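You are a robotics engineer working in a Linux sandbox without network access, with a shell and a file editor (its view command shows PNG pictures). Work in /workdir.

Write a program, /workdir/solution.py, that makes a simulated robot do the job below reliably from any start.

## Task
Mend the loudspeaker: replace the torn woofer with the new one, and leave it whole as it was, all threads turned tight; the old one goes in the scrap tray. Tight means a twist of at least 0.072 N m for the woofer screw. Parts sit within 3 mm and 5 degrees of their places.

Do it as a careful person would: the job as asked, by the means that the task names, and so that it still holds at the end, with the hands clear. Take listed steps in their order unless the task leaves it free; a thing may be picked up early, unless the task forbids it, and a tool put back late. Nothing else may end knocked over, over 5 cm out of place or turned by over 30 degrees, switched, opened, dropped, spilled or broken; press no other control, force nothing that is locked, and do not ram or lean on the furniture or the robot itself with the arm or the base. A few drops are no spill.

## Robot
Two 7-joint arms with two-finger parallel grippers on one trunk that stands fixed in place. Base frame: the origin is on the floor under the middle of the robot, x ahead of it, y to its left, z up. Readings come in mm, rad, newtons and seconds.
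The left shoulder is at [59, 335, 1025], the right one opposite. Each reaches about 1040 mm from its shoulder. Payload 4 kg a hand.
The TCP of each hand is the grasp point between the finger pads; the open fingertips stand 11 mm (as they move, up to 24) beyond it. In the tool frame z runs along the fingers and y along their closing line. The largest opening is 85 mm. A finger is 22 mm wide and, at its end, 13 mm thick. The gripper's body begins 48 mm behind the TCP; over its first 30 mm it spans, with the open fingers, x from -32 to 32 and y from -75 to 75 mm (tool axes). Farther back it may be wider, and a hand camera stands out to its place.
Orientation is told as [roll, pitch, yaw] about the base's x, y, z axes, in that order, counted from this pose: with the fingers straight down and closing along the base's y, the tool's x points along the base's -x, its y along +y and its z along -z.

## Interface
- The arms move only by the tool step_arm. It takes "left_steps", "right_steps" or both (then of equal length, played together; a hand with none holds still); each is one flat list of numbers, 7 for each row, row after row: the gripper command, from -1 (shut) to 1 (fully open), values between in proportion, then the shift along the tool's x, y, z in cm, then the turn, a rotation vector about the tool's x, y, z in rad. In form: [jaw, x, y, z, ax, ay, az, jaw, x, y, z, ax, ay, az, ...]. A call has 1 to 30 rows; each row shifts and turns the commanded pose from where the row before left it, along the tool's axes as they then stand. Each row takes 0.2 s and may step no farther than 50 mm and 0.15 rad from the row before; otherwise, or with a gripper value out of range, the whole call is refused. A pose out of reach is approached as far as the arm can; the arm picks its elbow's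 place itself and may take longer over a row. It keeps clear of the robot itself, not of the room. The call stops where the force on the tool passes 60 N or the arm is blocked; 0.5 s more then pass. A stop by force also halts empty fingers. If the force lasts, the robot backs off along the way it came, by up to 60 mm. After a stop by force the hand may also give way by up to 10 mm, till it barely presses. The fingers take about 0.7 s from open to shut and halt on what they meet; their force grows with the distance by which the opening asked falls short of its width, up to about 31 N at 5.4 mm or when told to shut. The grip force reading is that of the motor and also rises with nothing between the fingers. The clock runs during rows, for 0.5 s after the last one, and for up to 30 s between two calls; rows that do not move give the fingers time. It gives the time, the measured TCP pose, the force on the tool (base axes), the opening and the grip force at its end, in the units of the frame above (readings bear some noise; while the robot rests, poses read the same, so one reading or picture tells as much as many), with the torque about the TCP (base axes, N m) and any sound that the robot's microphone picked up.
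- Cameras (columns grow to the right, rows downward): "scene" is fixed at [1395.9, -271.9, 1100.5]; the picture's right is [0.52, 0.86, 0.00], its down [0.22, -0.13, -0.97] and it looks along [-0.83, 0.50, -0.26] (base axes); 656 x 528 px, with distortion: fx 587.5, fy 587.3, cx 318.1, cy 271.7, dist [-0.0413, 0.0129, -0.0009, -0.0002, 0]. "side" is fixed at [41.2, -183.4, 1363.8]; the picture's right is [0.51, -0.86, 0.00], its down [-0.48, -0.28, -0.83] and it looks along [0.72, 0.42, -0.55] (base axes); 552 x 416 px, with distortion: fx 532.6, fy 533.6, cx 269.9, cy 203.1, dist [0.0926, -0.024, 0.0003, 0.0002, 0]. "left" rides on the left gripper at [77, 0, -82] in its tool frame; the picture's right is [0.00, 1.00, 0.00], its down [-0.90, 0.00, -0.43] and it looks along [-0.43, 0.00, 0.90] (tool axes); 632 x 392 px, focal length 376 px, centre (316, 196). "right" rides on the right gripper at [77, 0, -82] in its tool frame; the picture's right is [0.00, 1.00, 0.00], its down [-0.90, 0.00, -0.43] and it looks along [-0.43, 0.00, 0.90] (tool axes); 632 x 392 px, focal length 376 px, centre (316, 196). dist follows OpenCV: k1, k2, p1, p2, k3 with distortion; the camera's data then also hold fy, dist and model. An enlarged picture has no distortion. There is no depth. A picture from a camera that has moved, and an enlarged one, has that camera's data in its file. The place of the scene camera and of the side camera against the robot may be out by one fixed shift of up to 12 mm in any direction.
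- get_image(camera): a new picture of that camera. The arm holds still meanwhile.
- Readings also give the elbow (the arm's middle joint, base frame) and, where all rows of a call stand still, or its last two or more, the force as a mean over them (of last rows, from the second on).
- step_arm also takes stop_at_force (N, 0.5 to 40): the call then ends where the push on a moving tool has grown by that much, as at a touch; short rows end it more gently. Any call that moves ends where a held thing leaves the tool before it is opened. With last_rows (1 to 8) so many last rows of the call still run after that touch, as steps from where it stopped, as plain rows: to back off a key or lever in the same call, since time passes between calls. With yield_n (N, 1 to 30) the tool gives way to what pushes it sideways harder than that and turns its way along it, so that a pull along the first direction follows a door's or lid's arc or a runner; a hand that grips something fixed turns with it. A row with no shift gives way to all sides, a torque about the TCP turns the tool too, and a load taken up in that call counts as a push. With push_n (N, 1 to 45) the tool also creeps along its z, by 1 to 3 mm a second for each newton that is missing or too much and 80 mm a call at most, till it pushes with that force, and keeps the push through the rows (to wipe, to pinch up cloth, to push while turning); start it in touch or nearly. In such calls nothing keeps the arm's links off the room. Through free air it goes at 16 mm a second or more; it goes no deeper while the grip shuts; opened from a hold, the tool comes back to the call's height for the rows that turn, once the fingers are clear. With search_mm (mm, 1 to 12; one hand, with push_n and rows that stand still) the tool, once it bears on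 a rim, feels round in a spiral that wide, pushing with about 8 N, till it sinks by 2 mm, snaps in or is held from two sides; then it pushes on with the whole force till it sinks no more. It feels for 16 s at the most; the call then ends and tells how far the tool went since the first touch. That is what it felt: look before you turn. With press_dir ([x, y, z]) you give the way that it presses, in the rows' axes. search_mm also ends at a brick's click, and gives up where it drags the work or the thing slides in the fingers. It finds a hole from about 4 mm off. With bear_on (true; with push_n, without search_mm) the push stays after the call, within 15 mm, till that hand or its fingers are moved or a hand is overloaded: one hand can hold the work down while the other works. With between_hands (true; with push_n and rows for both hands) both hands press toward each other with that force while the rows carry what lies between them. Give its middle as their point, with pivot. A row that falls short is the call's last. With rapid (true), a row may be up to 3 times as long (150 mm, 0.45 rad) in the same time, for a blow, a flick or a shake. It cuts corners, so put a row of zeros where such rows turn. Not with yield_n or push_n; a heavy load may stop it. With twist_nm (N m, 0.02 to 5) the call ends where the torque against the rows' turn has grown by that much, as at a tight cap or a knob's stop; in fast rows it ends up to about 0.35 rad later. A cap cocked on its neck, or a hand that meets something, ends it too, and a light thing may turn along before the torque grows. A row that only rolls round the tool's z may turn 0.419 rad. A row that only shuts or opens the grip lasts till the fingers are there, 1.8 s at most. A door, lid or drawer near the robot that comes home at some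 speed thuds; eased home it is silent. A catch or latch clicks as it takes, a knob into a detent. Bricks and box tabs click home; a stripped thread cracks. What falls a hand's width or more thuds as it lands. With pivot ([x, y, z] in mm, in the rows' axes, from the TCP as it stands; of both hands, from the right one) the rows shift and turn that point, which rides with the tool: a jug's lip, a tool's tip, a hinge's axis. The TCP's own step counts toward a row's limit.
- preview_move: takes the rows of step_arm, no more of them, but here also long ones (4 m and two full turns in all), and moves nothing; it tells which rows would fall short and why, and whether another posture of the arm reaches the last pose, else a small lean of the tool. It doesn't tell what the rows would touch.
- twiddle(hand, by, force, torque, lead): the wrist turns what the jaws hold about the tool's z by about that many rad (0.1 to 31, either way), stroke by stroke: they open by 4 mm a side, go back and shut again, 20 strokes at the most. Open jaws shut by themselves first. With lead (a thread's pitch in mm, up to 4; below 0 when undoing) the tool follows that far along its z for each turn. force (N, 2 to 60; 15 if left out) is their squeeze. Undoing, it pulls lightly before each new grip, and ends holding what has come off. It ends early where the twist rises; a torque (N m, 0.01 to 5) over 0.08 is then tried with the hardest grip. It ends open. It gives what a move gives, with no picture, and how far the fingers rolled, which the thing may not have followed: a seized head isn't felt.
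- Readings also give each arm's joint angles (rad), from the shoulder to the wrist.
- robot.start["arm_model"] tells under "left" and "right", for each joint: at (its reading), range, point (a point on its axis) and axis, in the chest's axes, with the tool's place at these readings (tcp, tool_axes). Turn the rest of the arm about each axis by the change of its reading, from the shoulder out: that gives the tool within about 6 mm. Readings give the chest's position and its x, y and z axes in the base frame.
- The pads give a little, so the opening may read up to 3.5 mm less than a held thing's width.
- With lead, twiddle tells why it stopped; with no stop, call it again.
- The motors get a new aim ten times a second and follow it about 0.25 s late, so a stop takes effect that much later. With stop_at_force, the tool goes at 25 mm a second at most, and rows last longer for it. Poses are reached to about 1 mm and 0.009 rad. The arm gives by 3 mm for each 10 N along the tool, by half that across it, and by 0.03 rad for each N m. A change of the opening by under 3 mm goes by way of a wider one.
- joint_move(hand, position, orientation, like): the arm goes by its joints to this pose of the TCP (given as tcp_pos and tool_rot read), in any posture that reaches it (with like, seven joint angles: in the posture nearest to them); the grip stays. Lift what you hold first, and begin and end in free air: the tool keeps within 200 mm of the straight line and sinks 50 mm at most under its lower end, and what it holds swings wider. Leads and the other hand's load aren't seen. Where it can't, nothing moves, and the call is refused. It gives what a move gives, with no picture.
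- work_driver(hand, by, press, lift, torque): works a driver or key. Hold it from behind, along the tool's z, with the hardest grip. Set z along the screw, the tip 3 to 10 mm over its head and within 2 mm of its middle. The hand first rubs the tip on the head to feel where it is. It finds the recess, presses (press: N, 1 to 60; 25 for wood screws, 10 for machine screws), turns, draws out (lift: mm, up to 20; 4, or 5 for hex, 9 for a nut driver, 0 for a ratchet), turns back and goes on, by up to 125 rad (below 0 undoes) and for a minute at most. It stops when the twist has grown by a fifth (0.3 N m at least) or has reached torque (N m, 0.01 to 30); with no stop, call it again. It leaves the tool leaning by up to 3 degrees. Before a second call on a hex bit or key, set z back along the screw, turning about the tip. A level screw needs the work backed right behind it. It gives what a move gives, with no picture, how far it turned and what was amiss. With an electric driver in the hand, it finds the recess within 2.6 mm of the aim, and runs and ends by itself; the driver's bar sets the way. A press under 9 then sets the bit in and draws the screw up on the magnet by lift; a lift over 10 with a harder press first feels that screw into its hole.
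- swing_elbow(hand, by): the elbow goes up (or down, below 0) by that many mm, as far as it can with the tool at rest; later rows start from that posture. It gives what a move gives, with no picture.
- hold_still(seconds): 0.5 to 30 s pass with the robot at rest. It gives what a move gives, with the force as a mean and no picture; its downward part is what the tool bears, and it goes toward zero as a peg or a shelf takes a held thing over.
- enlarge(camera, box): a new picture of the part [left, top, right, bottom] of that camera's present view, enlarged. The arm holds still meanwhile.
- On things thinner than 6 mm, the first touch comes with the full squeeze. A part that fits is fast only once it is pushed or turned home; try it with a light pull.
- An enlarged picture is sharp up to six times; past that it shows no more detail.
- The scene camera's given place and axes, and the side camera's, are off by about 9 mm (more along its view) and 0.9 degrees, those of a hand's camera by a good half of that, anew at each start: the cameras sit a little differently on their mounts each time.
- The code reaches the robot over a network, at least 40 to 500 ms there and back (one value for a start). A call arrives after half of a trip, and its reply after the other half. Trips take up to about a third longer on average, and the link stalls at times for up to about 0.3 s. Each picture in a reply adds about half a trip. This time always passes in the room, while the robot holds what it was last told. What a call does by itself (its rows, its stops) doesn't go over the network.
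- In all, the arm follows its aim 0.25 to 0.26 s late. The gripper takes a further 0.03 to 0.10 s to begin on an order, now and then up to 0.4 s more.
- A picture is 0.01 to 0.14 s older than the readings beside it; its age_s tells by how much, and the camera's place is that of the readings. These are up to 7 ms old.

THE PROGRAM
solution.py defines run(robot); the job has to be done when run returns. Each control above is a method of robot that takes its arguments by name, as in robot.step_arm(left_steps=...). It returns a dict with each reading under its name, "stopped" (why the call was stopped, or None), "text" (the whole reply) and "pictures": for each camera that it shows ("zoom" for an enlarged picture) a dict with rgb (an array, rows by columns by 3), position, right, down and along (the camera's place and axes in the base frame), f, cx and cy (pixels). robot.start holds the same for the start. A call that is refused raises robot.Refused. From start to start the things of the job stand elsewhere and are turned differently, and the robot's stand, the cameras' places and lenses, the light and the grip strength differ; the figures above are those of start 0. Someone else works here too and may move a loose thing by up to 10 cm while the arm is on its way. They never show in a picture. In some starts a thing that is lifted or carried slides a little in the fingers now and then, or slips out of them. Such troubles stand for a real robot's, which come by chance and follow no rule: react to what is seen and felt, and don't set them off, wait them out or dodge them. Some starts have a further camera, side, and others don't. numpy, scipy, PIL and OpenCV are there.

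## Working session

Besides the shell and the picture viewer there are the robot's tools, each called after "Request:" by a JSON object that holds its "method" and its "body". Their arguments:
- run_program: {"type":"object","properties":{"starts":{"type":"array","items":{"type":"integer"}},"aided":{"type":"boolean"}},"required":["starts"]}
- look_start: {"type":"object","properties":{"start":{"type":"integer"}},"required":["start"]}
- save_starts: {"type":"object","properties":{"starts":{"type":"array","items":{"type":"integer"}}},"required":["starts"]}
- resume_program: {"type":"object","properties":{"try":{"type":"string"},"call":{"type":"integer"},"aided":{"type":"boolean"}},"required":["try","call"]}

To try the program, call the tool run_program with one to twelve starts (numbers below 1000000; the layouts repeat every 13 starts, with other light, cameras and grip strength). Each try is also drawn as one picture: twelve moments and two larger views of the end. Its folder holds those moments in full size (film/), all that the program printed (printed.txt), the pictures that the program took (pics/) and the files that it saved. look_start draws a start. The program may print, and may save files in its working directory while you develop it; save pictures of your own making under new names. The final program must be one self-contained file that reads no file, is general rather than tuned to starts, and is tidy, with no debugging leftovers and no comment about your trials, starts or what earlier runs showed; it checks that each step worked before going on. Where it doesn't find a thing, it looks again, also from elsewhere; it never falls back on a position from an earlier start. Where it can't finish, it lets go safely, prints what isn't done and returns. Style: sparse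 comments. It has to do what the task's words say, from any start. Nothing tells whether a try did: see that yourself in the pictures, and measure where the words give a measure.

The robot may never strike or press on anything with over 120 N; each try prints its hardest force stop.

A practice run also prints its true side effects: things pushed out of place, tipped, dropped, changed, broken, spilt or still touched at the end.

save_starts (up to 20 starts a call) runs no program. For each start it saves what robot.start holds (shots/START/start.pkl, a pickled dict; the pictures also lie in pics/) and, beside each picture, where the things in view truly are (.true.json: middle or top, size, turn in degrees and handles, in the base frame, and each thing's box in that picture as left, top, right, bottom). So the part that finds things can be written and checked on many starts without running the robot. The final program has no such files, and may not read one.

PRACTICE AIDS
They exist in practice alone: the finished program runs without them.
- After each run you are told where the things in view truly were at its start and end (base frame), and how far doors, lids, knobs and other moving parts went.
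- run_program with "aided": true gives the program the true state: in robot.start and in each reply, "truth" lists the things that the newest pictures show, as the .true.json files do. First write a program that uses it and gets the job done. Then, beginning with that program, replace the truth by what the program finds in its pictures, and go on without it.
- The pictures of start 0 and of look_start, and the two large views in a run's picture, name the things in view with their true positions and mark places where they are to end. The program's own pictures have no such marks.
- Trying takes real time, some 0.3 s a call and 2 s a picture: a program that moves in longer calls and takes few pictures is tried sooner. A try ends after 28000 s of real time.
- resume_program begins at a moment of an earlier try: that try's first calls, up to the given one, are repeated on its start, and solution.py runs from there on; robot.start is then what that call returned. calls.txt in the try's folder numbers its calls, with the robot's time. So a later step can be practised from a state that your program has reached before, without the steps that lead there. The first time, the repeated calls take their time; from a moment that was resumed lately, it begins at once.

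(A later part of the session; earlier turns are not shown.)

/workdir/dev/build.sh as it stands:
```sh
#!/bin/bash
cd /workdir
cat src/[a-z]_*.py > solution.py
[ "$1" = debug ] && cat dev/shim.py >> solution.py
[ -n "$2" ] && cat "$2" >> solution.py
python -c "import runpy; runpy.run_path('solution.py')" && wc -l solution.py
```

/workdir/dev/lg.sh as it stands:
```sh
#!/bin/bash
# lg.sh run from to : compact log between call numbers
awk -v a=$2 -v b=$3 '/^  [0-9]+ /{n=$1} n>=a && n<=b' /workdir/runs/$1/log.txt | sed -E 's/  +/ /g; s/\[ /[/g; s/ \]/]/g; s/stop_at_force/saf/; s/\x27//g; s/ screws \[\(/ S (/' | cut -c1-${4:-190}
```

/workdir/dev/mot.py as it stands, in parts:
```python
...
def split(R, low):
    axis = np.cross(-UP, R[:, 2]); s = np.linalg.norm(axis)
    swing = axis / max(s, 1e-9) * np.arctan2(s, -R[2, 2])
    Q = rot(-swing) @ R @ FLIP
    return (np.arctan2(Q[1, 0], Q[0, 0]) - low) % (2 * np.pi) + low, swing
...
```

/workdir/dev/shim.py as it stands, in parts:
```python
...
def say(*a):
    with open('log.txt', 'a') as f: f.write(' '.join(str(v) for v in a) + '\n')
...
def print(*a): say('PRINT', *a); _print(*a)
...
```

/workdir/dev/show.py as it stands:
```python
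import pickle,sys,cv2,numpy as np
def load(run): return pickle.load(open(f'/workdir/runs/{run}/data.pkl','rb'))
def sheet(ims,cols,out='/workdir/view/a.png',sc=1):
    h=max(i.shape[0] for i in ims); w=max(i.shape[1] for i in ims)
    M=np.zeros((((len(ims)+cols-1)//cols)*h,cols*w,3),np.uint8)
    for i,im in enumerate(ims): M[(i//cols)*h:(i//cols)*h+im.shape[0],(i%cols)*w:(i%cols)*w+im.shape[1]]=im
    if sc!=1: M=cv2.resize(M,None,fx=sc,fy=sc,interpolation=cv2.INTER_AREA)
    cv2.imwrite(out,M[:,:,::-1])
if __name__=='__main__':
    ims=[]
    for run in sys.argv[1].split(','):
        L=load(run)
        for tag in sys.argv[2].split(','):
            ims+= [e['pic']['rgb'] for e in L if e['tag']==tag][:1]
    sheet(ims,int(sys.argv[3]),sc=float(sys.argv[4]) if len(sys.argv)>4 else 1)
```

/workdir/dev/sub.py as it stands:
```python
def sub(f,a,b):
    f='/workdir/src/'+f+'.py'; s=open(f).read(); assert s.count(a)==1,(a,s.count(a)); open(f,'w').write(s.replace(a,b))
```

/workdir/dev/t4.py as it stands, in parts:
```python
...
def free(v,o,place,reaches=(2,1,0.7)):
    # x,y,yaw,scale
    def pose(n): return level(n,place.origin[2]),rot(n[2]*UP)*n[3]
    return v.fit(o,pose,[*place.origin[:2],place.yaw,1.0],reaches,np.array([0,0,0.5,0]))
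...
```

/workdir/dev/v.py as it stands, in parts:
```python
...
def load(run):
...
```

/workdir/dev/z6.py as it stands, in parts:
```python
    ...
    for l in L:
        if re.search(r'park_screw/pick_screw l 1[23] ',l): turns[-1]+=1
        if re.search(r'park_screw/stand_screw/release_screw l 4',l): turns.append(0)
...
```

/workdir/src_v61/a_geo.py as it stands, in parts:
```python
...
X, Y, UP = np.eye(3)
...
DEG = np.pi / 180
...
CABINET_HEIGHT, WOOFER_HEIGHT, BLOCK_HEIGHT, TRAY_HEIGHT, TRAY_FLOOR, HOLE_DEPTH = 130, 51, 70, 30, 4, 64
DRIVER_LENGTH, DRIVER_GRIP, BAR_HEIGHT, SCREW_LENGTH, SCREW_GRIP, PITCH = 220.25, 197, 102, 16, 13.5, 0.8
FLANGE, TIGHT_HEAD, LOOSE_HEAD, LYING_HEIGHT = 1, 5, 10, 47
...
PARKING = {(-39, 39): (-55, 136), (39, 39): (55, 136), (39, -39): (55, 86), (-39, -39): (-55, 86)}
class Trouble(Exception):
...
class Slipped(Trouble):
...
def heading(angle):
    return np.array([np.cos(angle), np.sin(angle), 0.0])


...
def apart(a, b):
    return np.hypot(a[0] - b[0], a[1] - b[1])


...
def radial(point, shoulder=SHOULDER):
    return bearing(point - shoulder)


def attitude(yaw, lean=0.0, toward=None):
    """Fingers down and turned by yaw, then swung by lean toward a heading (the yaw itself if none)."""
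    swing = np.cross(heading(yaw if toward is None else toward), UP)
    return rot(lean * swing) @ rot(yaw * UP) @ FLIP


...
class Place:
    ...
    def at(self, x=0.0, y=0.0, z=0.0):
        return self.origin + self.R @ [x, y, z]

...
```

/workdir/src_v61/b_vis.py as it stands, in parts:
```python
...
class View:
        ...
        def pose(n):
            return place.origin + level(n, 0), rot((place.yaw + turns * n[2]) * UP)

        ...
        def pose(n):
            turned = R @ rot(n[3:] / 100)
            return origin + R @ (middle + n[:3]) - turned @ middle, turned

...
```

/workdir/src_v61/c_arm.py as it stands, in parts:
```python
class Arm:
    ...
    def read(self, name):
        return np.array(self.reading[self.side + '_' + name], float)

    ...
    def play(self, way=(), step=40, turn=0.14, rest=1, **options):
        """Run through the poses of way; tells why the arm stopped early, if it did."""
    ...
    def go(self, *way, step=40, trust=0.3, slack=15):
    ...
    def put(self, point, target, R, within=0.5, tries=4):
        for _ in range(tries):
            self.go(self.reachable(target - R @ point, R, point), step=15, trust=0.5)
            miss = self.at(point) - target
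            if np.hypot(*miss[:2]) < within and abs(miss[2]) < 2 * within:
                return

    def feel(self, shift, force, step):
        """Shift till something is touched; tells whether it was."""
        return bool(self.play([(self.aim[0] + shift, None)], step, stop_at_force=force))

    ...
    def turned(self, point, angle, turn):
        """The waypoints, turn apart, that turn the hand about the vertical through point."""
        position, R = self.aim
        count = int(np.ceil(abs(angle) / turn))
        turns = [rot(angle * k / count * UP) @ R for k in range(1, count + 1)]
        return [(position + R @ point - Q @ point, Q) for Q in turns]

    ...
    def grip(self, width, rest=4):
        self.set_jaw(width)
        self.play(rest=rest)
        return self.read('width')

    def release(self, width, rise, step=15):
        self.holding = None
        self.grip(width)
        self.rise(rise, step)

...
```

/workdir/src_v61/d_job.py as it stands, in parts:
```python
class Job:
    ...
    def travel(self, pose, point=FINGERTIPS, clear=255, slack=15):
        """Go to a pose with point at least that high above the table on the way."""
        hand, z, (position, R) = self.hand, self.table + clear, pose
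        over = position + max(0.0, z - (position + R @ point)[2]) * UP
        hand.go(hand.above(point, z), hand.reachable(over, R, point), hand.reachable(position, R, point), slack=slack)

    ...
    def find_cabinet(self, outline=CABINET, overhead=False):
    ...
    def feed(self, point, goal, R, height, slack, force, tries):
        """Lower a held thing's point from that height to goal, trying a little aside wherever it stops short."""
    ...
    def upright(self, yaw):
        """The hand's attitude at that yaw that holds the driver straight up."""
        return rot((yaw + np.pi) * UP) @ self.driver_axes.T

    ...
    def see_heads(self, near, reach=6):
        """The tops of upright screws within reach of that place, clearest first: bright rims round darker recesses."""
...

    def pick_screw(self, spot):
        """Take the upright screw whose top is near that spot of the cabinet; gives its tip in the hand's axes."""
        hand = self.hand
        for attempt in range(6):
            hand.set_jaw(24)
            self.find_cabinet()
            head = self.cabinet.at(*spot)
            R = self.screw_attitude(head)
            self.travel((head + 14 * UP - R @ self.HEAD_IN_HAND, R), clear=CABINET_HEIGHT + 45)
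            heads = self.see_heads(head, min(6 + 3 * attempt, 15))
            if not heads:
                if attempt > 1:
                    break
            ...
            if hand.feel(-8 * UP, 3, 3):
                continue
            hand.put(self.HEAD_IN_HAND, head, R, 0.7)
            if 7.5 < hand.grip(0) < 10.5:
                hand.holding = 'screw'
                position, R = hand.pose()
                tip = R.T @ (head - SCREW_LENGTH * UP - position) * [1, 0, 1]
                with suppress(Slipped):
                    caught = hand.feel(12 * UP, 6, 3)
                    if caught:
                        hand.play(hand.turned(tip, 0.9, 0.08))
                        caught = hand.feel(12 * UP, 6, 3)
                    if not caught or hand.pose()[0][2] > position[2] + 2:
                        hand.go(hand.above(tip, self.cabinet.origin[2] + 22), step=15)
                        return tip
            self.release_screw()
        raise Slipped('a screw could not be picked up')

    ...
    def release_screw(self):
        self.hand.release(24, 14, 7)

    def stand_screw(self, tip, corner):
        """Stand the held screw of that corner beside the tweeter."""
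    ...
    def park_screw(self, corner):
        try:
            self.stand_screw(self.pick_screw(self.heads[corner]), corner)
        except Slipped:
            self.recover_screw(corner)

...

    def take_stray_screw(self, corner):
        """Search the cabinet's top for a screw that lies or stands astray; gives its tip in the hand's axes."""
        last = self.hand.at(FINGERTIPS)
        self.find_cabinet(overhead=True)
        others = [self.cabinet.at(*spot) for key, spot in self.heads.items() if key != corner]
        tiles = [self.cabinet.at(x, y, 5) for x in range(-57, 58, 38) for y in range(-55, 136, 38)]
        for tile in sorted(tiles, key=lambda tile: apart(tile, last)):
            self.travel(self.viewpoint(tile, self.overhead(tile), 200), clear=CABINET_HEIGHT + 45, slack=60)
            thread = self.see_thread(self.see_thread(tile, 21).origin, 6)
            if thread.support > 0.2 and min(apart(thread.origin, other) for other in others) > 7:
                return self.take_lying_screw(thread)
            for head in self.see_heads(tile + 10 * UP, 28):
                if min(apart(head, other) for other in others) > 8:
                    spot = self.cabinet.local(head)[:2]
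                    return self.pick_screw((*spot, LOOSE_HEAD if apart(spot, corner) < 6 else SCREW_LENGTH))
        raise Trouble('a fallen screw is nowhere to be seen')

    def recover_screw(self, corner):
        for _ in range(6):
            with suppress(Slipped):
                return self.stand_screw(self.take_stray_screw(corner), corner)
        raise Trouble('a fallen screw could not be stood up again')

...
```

```bash
cd /workdir && dev/lg.sh 064_start231 88 135 200 | grep -vE "put miss|settle|get_image" | sed -E 's/ j [0-9. -]+//; s/park_screw\///' | head -70
```

```text
 88 171 leave_driver l 4 [378.1 177.6 942.2] F [0.7 -0.2 -0.3] Tz 0.0 w 68.8
 89 173 leave_driver l 6 [377.6 176.3 1011.7] F [-0.3 0.9 -0.3] Tz 0.03 w 68.8
 90 180 pick_screw/find_cabinet l 29 [611.4 25.8 1031.1] F [-0.4 -0.2 0.] Tz 0.01 w 23.6
# cabinet [641.03 -14.78 870.1] 10.18 sup 0.68
 92 183 pick_screw l 6 [594.8 16.1 913.6] F [-0.4 -0.2 0.6] Tz 0.01 w 23.6
 93 enlarge pick_screw/see_heads
# head [0.26 0.13] true None
 94 184 pick_screw l 2 [595.6 17.5 908.3] F [-0.6 -0.1 1.3] Tz 0.0 w 23.6
 95 186 pick_screw l 4 {saf: 3} [594.9 17.7 900.5] F [-0.7 -0.1 -0.4] Tz -0.04 w 23.6
 96 187 pick_screw l 2 [595.4 17.6 898.9] F [-0.2 1.4 0.8] Tz -0.04 w 23.6
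 97 189 pick_screw l 2 [594.6 17.2 897.6] F [0. 0.3 0.3] Tz 0.01 w 23.6
 98 191 pick_screw l 4 [594.6 17.1 897.7] F [0.6 0.4 -0.1] Tz -0.01 w 8.7
 99 192 pick_screw l 5 {saf: 6} [594.6 17.1 897.4] F [0. -0.3 1.1] Tz 0.0 w 8.7!! [TOUCH]
 100 196 pick_screw l 13 [595.9 16.7 897.4] F [0.4 1.7 0.] Tz -0.04 w 9.2
 101 197 pick_screw l 5 {saf: 6} [595.8 15.2 899.7] F [-0.1 -0.4 2.7] Tz 0.0 w 9.2!! [TOUCH]
 102 199 pick_screw/release_screw l 4 [595.3 15.6 897.2] F [-0.4 0.2 1.1] Tz 0.01 w 23.7
 103 200 pick_screw/release_screw l 3 [595. 15.9 911.4] F [-0.7 -0.3 0.4] Tz 0.01 w 24.2
 104 204 pick_screw/find_cabinet l 12 [609.7 23.9 1030.] F [-0.4 -0.3 0.7] Tz -0.01 w 23.8
# cabinet [640.96 -14.61 870.1] 10.15 sup 0.72
 106 206 pick_screw l 6 [595.5 16.5 912.7] F [-0.1 0.8 0.3] Tz 0.03 w 23.8
 107 enlarge pick_screw/see_heads
# head None true None
 108 209 pick_screw/find_cabinet l 6 [611.5 25.4 1029.8] F [-0.8 -0.1 -0.1] Tz 0.01 w 23.8
# cabinet [640.8 -14.95 870.1] 10.15 sup 0.72
 110 212 pick_screw l 6 [594.4 16. 911.] F [0.1 -0.5 -0.3] Tz -0.02 w 23.9
 111 enlarge pick_screw/see_heads
# head None true None
 112 218 recover_screw/take_stray_screw/find_cabinet l 25 [583.6 52.2 1023.2] F [1.1 -0.3 0.] Tz 0.01 w 23.9
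# cabinet [641.45 -15.01 870.1] 10.30 sup 0.64
 114 221 recover_screw/take_stray_screw l 5 [570.5 31.3 977.] F [-0.1 0.4 0.4] Tz -0.05 w 23.6
 115 enlarge recover_screw/take_stray_screw/see_thread
 116 enlarge recover_screw/take_stray_screw/see_thread
 117 enlarge recover_screw/take_stray_screw/see_heads
# head None true None
 118 224 recover_screw/take_stray_screw l 4 [562.4 66.3 976.4] F [0. -0.8 0.7] Tz 0.03 w 23.6
 119 enlarge recover_screw/take_stray_screw/see_thread
 120 enlarge recover_screw/take_stray_screw/see_thread
 121 enlarge recover_screw/take_stray_screw/see_heads
# head None true None
 122 228 recover_screw/take_stray_screw l 5 [534.6 26.1 977.] F [-0.3 -0.7 0.5] Tz 0.0 w 23.6
 123 enlarge recover_screw/take_stray_screw/see_thread
 124 enlarge recover_screw/take_stray_screw/see_thread
 125 enlarge recover_screw/take_stray_screw/see_heads
# head None true None
 126 232 recover_screw/take_stray_screw l 4 [525.5 60.8 977.5] F [-0.2 0. -0.6] Tz 0.02 w 23.6
 127 enlarge recover_screw/take_stray_screw/see_thread
 128 enlarge recover_screw/take_stray_screw/see_thread
 129 enlarge recover_screw/take_stray_screw/see_heads
# head None true None
 130 237 recover_screw/take_stray_screw l 6 [606.8 35.9 977.3] F [0.2 -0.3 -0.1] Tz 0.0 w 23.6
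 131 enlarge recover_screw/take_stray_screw/see_thread
 132 enlarge recover_screw/take_stray_screw/see_thread
 133 enlarge recover_screw/take_stray_screw/see_heads
# head None true None
 134 241 recover_screw/take_stray_screw l 5 [578.5 -4.2 977.3] F [0.4 -0.9 0.] Tz 0.0 w 23.6
 135 enlarge recover_screw/take_stray_screw/see_thread
```

```bash
cd /workdir && cat > dev/z7.py <<'E'
exec(open('/workdir/dev/v.py').read())
L=load('064_start231')
ims=[]
for n in (93,107,111,117):
    e=next(e for e in L if e['n']==n); im=e['pic']['rgb']; h,w=im.shape[:2]
    ims.append(cv2.resize(im[:, (w-h)//2:(w+h)//2],(420,420)))
cv2.imwrite('/workdir/view/a.png',np.vstack([np.hstack(ims[:2]),np.hstack(ims[2:])])[...,::-1])
E
python dev/z7.py
```

```text
(no output)
```

View /workdir/view/a.png

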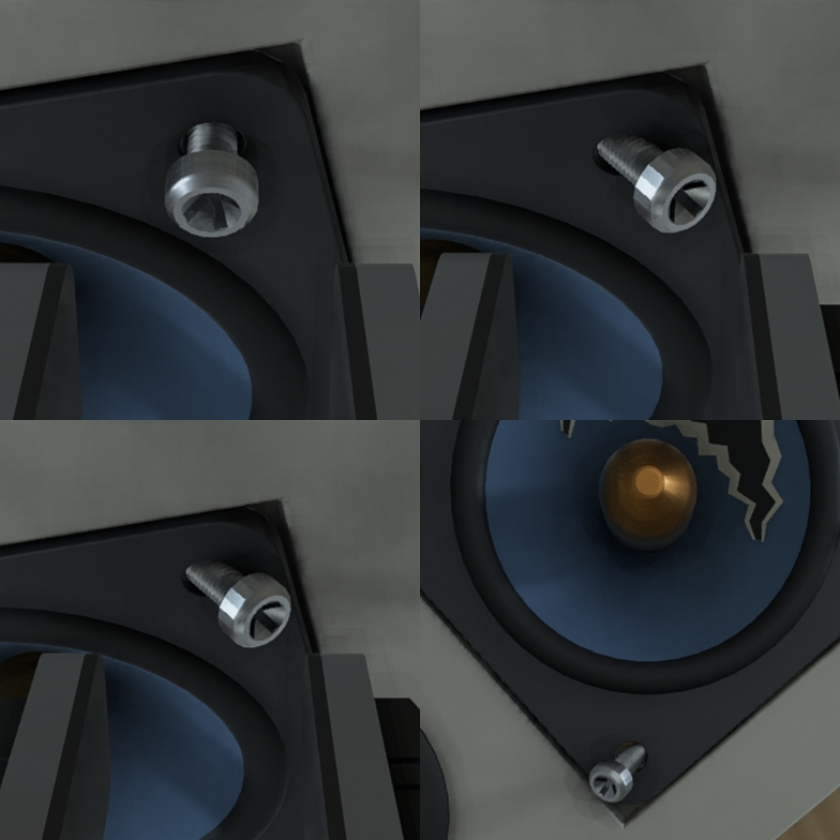

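```bash
cd /workdir && for r in 064_start230 049_start143; do echo == $r; grep -E "^# driver|take_driver l 5 |left the tool" runs/$r/log.txt | sed -E 's/  +/ /g; s/err None//' | cut -c1-110 | awk 'NR%2==0 || /take_driver|left the/' | tail -22; done; grep -nE "^ *39[01] " runs/064_start230/calls.txt | cut -c1-300; python dev/slides.py 2>&1 | tail -15 | cut -c1-200
```

```text
== 064_start230
 35 65 take_driver l 5 [345.1 206.1 941.9] F [0.3 0.2 0.1] Tz 0.02 w 41.9 j 1.77 -0.23 
 36 66 take_driver l 5 [345.1 205.1 981.6] F [-0.1 -0.1 -4. ] Tz 0.0 w 41.9 j 1.70 -0.25 
# driver [ 80.3 0.71 179.06] [-0.41 -0. -0.91] 
# driver [ 80.61 0.75 178.98] [-0.41 -0. -0.91] 
# driver [ 80.92 0.86 178.88] [-0.41 -0. -0.91] 
# driver [ 81.02 0.82 178.79] [-0.41 -0. -0.91] 
# driver [ 81.01 0.7 178.81] [-0.41 -0. -0.91] 
 336 581 take_driver l 5 [347.1 200.4 941.9] F [ 0.6 1.8 -0.5] Tz 0.02 w 42.8 j 1.75 -0.30 
 337 583 take_driver l 5 [348.2 201.1 982.1] F [ 0.2 0.3 -2.6] Tz 0.03 w 42.6 j 1.68 -0.30 
# driver [ 77.19 -4.38 180.61] [-0.4 0.02 -0.92] 
# driver [ 76.75 -2.55 180.59] [-0.4 0.01 -0.92] 
# driver [ 74.21 -0.49 187. ] [-0.37 0. -0.93] 
# driver [ 74.69 -0.6 186.74] [-0.37 0. -0.93] 
 391 704 dock_driver l 30 [ 368.6 85.6 1079.7] F [-0.3 -1.2 -0.6] Tz -0.04 w 0.0 j 1.25 -0.53 !! ['heard: thud
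== 049_start143
 35 61 take_driver l 5 [426.2 288.2 942.4] F [ 0.1 -0.2 -1.1] Tz 0.03 w 41.8 j 1.54 0.14 
 36 63 take_driver l 5 [425.7 288.5 982.1] F [ 0.2 0.4 -2.8] Tz -0.01 w 41.8 j 1.48 0.14 
# driver [ 80.07 1. 179.71] [-0.41 -0.01 -0.91] 
# driver [ 81.55 0.99 179.03] [-0.41 -0.01 -0.91] 
# driver [ 82.06 0.83 178.74] [-0.42 -0.01 -0.91] 
# driver [ 82.12 0.84 178.72] [-0.42 -0.01 -0.91] 
# driver [ 82.27 0.86 178.64] [-0.42 -0.01 -0.91] 
 304 542 take_driver l 5 [426.7 285.5 942.3] F [0.3 0.7 0.7] Tz 0.02 w 42.1 j 1.53 -0.00 
 305 544 take_driver l 5 [426.2 284.8 980.7] F [-0.2 -1. -2.9] Tz 0.02 w 42.1 j 1.47 -0.01 
# driver [ 79.62 -2.84 179.86] [-0.4 0.02 -0.91] 
# driver [ 79.63 -2.85 179.88] [-0.4 0.02 -0.91] 
# driver [ 79.68 -2.25 179.86] [-0.4 0.01 -0.91] 
# driver [ 80.38 -1.6 179.48] [-0.41 0.01 -0.91] 
# driver [ 79.1 0.06 183.64] [-0.39 -0. -0.92] 
390:390 696.3 s step_arm
391:391 703.6 s step_arm
```

View /workdir/runs/064_start230/film.png

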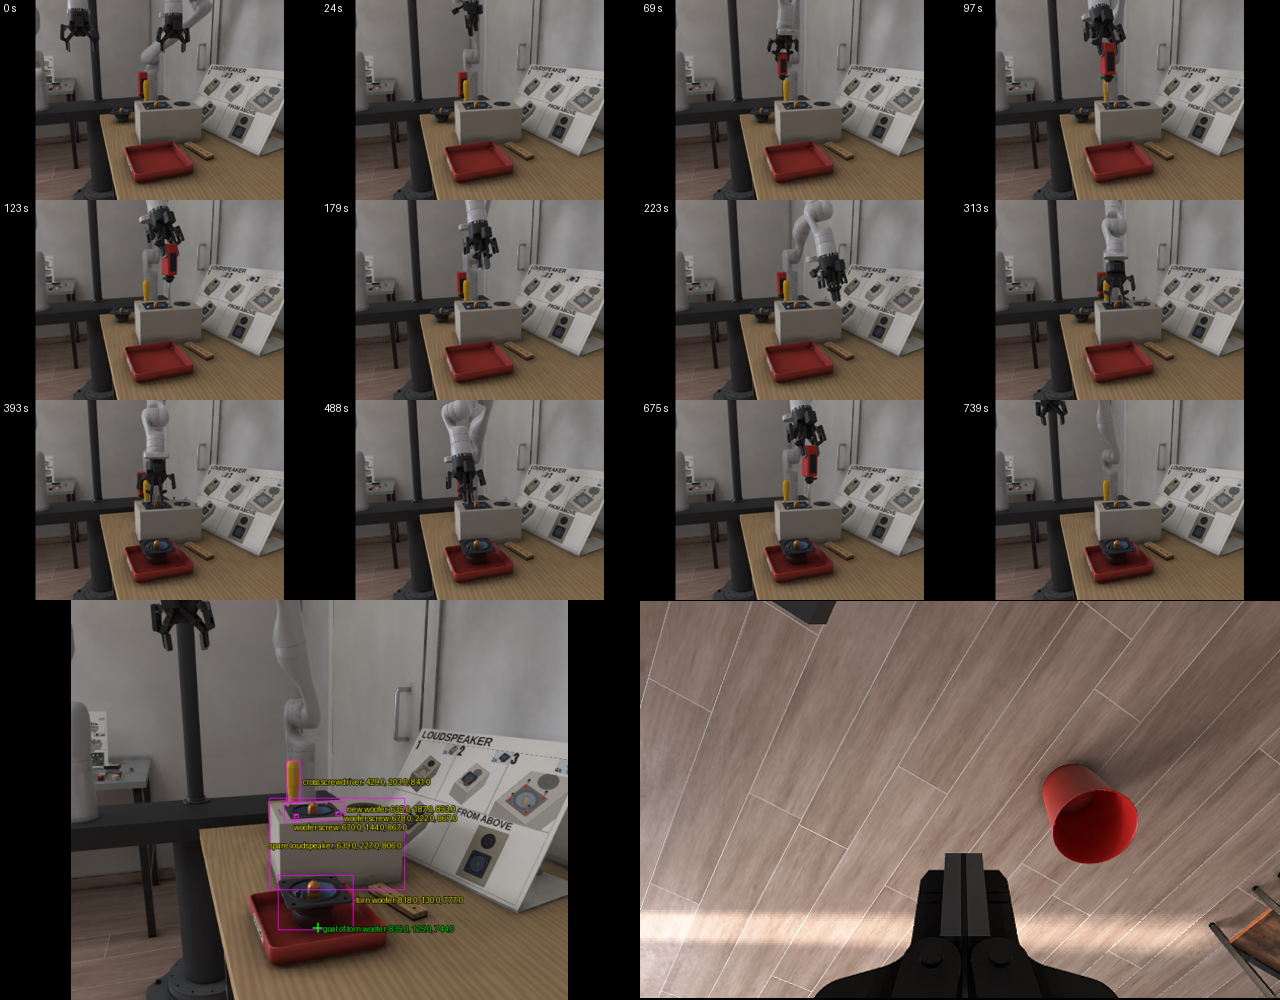

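```bash
cd /workdir && cat > dev/z8.py <<'E'
import re,glob,numpy as np
n=0
for f in sorted(glob.glob('/workdir/runs/0[3-6]*/log.txt')):
    t=open(f).read()
    if '#DROP' in t or '#PLAN' in t or 'PRINT' not in t or '# driver' not in t: continue
    n+=1; ph=0; prev=None; ev=[]; last=''; since=[]
    for l in t.split('\n'):
        m=re.match(r'  (\d+) (\d+) (\S+) [lr] (\d+)',l)
        if m:
            if m[3].endswith('take_driver') and m[4]=='5' and ' w 4' in l and prev is not None: ph+=1; prev=None
            since.append(m[3].split('/')[-1]+m[4]); last=m[1]
            if 'left the tool' in l: ev.append('OUT@%s %s'%(m[1],m[3].split('/')[-1]))
        if l.startswith('# driver'):
            v=np.array(re.findall(r'-?\d+\.?\d*',l)[:3],float)
            if prev is not None and abs(np.linalg.norm(v)-np.linalg.norm(prev))>1.2: ev.append('slide%d@%s %.1f %s'%(ph,last,np.linalg.norm(v)-np.linalg.norm(prev),since[-3:]))
            prev=v; since=[]
        if l.startswith('# woofer'):
            v=np.array(re.findall(r'-?\d+\.?\d*',l)[3:6],float)
            if np.linalg.norm(v)>2: ev.append('wslide %.1f'%np.linalg.norm(v))
    if ev: print(f.split('/')[-2],'; '.join(ev).replace("'",''))
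print(n)
E
python dev/z8.py | cut -c1-230
```

```text
033_start0 slide1@167 3.6 [draw_bit7, dock_driver30, dock_driver2]
033_start11 slide0@44 2.3 [draw_driver5, seat_bit30, seat_bit5]
034_start103 slide0@50 3.6 [seat_bit2, seat_bit7, seat_bit3]; OUT@115 find_cabinet
034_start112 slide0@45 2.4 [draw_driver5, seat_bit30, seat_bit5]; slide0@53 1.9 [undo6, draw_bit7, seat_bit6]
037_start114 slide1@360 2.4 [tighten10, draw_bit7, seat_bit6]
037_start115 slide0@73 2.7 [draw_bit7, dock_driver30, dock_driver6]
037_start119 OUT@202 carry
037_start120 slide0@74 5.8 [draw_bit7, dock_driver30, dock_driver4]; slide1@315 5.4 [tighten10, draw_bit7, seat_bit6]
037_start122 slide0@41 3.6 [draw_driver6, draw_driver5, seat_bit30]
037_start123 slide0@41 5.9 [draw_driver6, draw_driver5, seat_bit30]; OUT@215 lift_woofer
040_start201 slide0@42 4.1 [draw_driver5, seat_bit30, seat_bit1]; slide0@83 3.2 [dock_driver15, dock_driver2, dock_driver4]
040_start203 wslide 2.1
040_start205 wslide 3.0
040_start206 wslide 2.9
041_start201 slide0@234 5.1 [let_go3, dock_driver30, dock_driver1]
042_start201 slide0@41 5.0 [draw_driver5, seat_bit30, seat_bit1]; slide0@401 2.6 [draw_bit7, seat_bit30, seat_bit13]; slide0@600 7.5 [seat_bit7, draw_bit7, dock_driver23]
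042_start206 slide0@597 1.4 [seat_bit7, draw_bit7, dock_driver16]
043_start208 slide0@51 3.7 [undo6, draw_bit7, seat_bit6]; OUT@193 carry
043_start209 wslide 2.4; wslide 2.4
043_start210 slide0@45 2.0 [draw_driver5, seat_bit30, seat_bit7]
044_start208 slide0@41 3.7 [draw_driver6, draw_driver5, seat_bit30]; slide0@74 4.2 [undo6, draw_bit7, dock_driver30]; wslide 5.0; slide1@367 3.2 [draw_bit7, dock_driver30, dock_driver2]
044_start211 slide1@356 4.2 [draw_bit7, dock_driver30, dock_driver6]
044_start212 slide0@84 5.3 [draw_bit7, dock_driver30, dock_driver4]; slide1@368 3.3 [draw_driver6, draw_driver5, seat_bit9]
044_start213 OUT@204 lift_woofer; slide1@345 3.7 [draw_driver6, draw_driver5, seat_bit11]; slide1@381 1.8 [draw_bit7, dock_driver30, dock_driver3]
044_start215 slide0@74 2.2 [draw_bit7, dock_driver30, dock_driver1]
045_start125 slide0@66 3.0 [undo6, draw_bit7, seat_bit6]; slide0@76 3.6 [draw_bit7, dock_driver30, dock_driver6]; OUT@185 carry
045_start128 slide0@44 1.7 [draw_driver5, seat_bit30, seat_bit6]
045_start133 slide0@43 2.4 [draw_driver5, seat_bit30, seat_bit4]; slide0@72 -3.5 [undo20, draw_bit7, seat_bit4]
045_start135 slide0@42 2.2 [draw_driver5, seat_bit30, seat_bit1]; slide0@84 4.1 [draw_bit7, dock_driver30, dock_driver1]; wslide 3.6; wslide 5.0; slide1@621 3.7 [dock_driver5]
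045_start136 slide0@77 5.9 [draw_bit7, dock_driver30, dock_driver1]
049_start140 slide0@44 6.0 [draw_driver5, seat_bit30, seat_bit1]; slide0@51 3.5 [undo6, draw_bit7, seat_bit6]; OUT@210 lift_woofer
049_start143 OUT@193 carry; slide1@337 3.3 [tighten10, draw_bit7, seat_bit6]; OUT@355 dock_driver
049_start145 wslide 2.3; slide1@440 6.0 [turn_in_dock8]
052_start146 slide0@44 2.6 [draw_driver5, seat_bit30, seat_bit4]; slide0@53 5.0 [undo6, draw_bit7, seat_bit6]
052_start147 slide1@370 3.0 [seat_bit2, seat_bit7, seat_bit3]; slide1@379 5.1 [draw_bit7, dock_driver30, dock_driver5]
052_start150 slide0@78 3.4 [draw_bit7, dock_driver30, dock_driver1]
052_start151 wslide 2.4; slide1@330 3.9 [turn_in_dock30, turn_in_dock28]
052_start154 slide0@88 4.0 [dock_driver5]
057_start158 slide0@43 4.3 [draw_driver5, seat_bit30, seat_bit7]; slide0@72 1.8 [draw_bit7, dock_driver30, dock_driver7]; slide1@339 2.8 [draw_bit7, dock_driver30, dock_driver8]
057_start160 slide0@80 2.0 [draw_bit7, dock_driver30, dock_driver4]; OUT@210 carry
057_start161 slide0@42 5.7 [draw_driver5, seat_bit30, seat_bit1]
057_start162 slide0@67 5.5 [undo6, draw_bit7, seat_bit6]; slide0@75 3.6 [draw_bit7, dock_driver30, dock_driver1]; slide0@78 5.1 [dock_driver5]; OUT@207 lift_woofer
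057_start165 slide0@43 4.3 [draw_driver5, seat_bit30, seat_bit1]
059_start172 slide0@44 1.5 [draw_driver5, seat_bit30, seat_bit4]; OUT@188 lift_woofer
059_start173 slide0@42 5.2 [draw_driver5, seat_bit30, seat_bit3]; OUT@181 carry; OUT@197 lift_woofer
059_start175 slide0@75 4.0 [draw_bit7, dock_driver30, dock_driver2]; slide1@370 2.1 [set_way6, set_way13, set_way21]
059_start176 slide0@42 3.4 [draw_driver6, draw_driver5, seat_bit30]; slide1@376 2.3 [draw_bit7, dock_driver30, dock_driver2]
059_start177 slide0@44 2.8 [draw_driver5, seat_bit30, seat_bit6]; OUT@179 lift_woofer; wslide 5.0
059_start178 slide0@75 3.1 [draw_bit7, dock_driver30, dock_driver2]; OUT@202 carry; wslide 3.9; slide1@385 4.4 [draw_bit7, dock_driver30, dock_driver3]; slide1@388 2.5 [dock_driver5]
061_start173 slide1@321 4.4 [draw_driver6, draw_driver5, seat_bit9]
061_start185 slide1@335 2.4 [tighten10, draw_bit7, seat_bit6]
061_start186 slide0@80 2.3 [dock_driver5]
061_start189 slide1@373 3.8 [draw_bit7, dock_driver30, dock_driver4]
061_start190 wslide 3.5; slide1@379 2.7 [dock_driver15, dock_driver2, dock_driver5]
061_start191 slide0@42 3.7 [draw_driver5, seat_bit30, seat_bit1]; slide0@75 2.4 [dock_driver4]; slide1@303 2.5 [draw_driver6, draw_driver5, seat_bit11]
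062_start194 slide0@43 4.9 [draw_driver5, seat_bit30, seat_bit3]; OUT@199 carry; slide1@367 4.4 [dock_driver5]
062_start195 OUT@202 lift_woofer; slide1@385 4.1 [tighten10, draw_bit7, seat_bit6]
062_start196 slide0@45 3.2 [draw_driver5, seat_bit30, seat_bit3]; slide0@80 2.2 [draw_bit7, dock_driver30, dock_driver4]
062_start216 slide0@45 4.3 [draw_driver5, seat_bit30, seat_bit6]; slide0@72 4.9 [undo6, draw_bit7, seat_bit6]
064_start221 slide1@302 4.3 [turn_in_dock30, turn_in_dock18]; slide1@311 2.6 [draw_driver6, draw_driver5, seat_bit9]; slide1@359 3.9 [turn_in_dock6]
064_start223 slide1@324 5.9 [turn_in_dock30, turn_in_dock30]
064_start230 slide1@350 5.0 [draw_driver6, draw_driver5, seat_bit11]; OUT@391 dock_driver
149
```

```bash
cd /workdir && python - <<'E'
exec(open('/workdir/dev/sub.py').read())
sub('d_job','''    def pick_screw(self, spot):
        """Take the upright screw whose top is near that spot of the cabinet; gives its tip in the hand's axes."""
        hand = self.hand
        for attempt in range(6):
''','''    def screw_lifts(self):
        """Light pulls on the held screw, for as long as it rises; tells whether it came free."""
        start = self.hand.pose()[0][2]
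        return not self.hand.feel(8 * UP, 6, 0.8) or self.hand.pose()[0][2] > start + 1 and self.screw_lifts()

    def pick_screw(self, spot):
        """Take the upright screw whose top is near that spot of the cabinet; gives its tip in the hand's axes."""
        hand = self.hand
        for attempt in range(10):
''')
sub('d_job','''                    caught = hand.feel(12 * UP, 6, 3)
                    if caught:
                        hand.play(hand.turned(tip, 0.9, 0.08))
                        caught = hand.feel(12 * UP, 6, 3)
                    if not caught or hand.pose()[0][2] > position[2] + 2:
''','''                    free = self.screw_lifts()
                    if not free:
                        hand.play(hand.turned(tip, 0.9, 0.08))
                    if free or self.screw_lifts():
''')
sub('d_job','''    def take_stray_screw(self, corner):
''','''    def take_leaning_screw(self, corner):
        """Fingers that shut over its hole one way, and then across, set a screw that leans in it upright."""
        hand, pad, head = self.hand, np.array([0.0, 0.0, 18.0]), self.cabinet.at(*corner, LOOSE_HEAD + 1)
        for turn, lean in (135, -17), (45, 17):
            R = attitude(radial(head) + turn * DEG, lean * DEG)
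            hand.release(34, 14, 7)
            self.travel((head + 14 * UP - R @ pad, R), clear=CABINET_HEIGHT + 45)
            hand.put(pad, head + 14 * UP, R, 1.5, 2)
            if hand.feel(-12 * UP, 3, 3):
                raise Slipped('something is in the way over a screw hole')
            hand.put(pad, head, R, 0.7)
            if min(hand.grip(width) for width in (22, 15, 0)) < 4:
                raise Trouble('a fallen screw is nowhere to be seen')
        hand.holding = 'screw'
        position, R = hand.pose()
        if not self.screw_lifts():
            self.release_screw()
            raise Slipped('a leaning screw did not come free')
        return R.T @ (head - (SCREW_LENGTH - 2) * UP - position) * [1, 0, 1]

    def take_stray_screw(self, corner):
''')
sub('d_job','''                    return self.pick_screw((*spot, LOOSE_HEAD if apart(spot, corner) < 6 else SCREW_LENGTH))
        raise Trouble('a fallen screw is nowhere to be seen')
''','''                    return self.pick_screw((*spot, LOOSE_HEAD if apart(spot, corner) < 6 else SCREW_LENGTH))
        return self.take_leaning_screw(corner)
''')
E
cat > dev/x_lean.py <<'E'

def _lean_test(j):
    hand = j.hand
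    rng = np.random.default_rng(int(abs(j.robot.start['left_force'][0] * 100 + j.robot.start['left_joint angles'][0] * 1e4)))
    for corner in PARKING:
        say('#PLAN lean', corner)
        for k in range(3):
            tip = j.pick_screw(j.heads[corner])
            a = rng.uniform(0, 2 * np.pi); hole = j.cabinet.at(*corner, -2.5); R = hand.aim[1]
            j.feed(tip, hole - 3 * UP, R, 9, 1.5, 1.5, 5)
            hand.put(tip, hole + 0.7 * UP, R, 0.5)
            hand.go((hand.aim[0] + 2.5 * heading(a), None), step=2)
            j.release_screw()
            heads = j.see_heads(j.cabinet.at(*corner, LOOSE_HEAD))
            say('#DROP lean dir %.0f' % (a / DEG), 'upright' if heads else 'not seen')
            if not heads: break
        else:
            j.park_screw(corner); continue
        j.find_cabinet(overhead=True)
        try:
            tip = j.take_leaning_screw(corner)
            j.stand_screw(tip, corner); say('#RESULT ok', corner)
        except Slipped as t:
            say('#RESULT slipped', corner, t); j.recover_screw(corner); say('#RESULT recovered')
    raise Trouble('end of test')
Job.take_out_screws = _lean_test
E
dev/build.sh debug dev/x_lean.py
```

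```text
1424 solution.py
```

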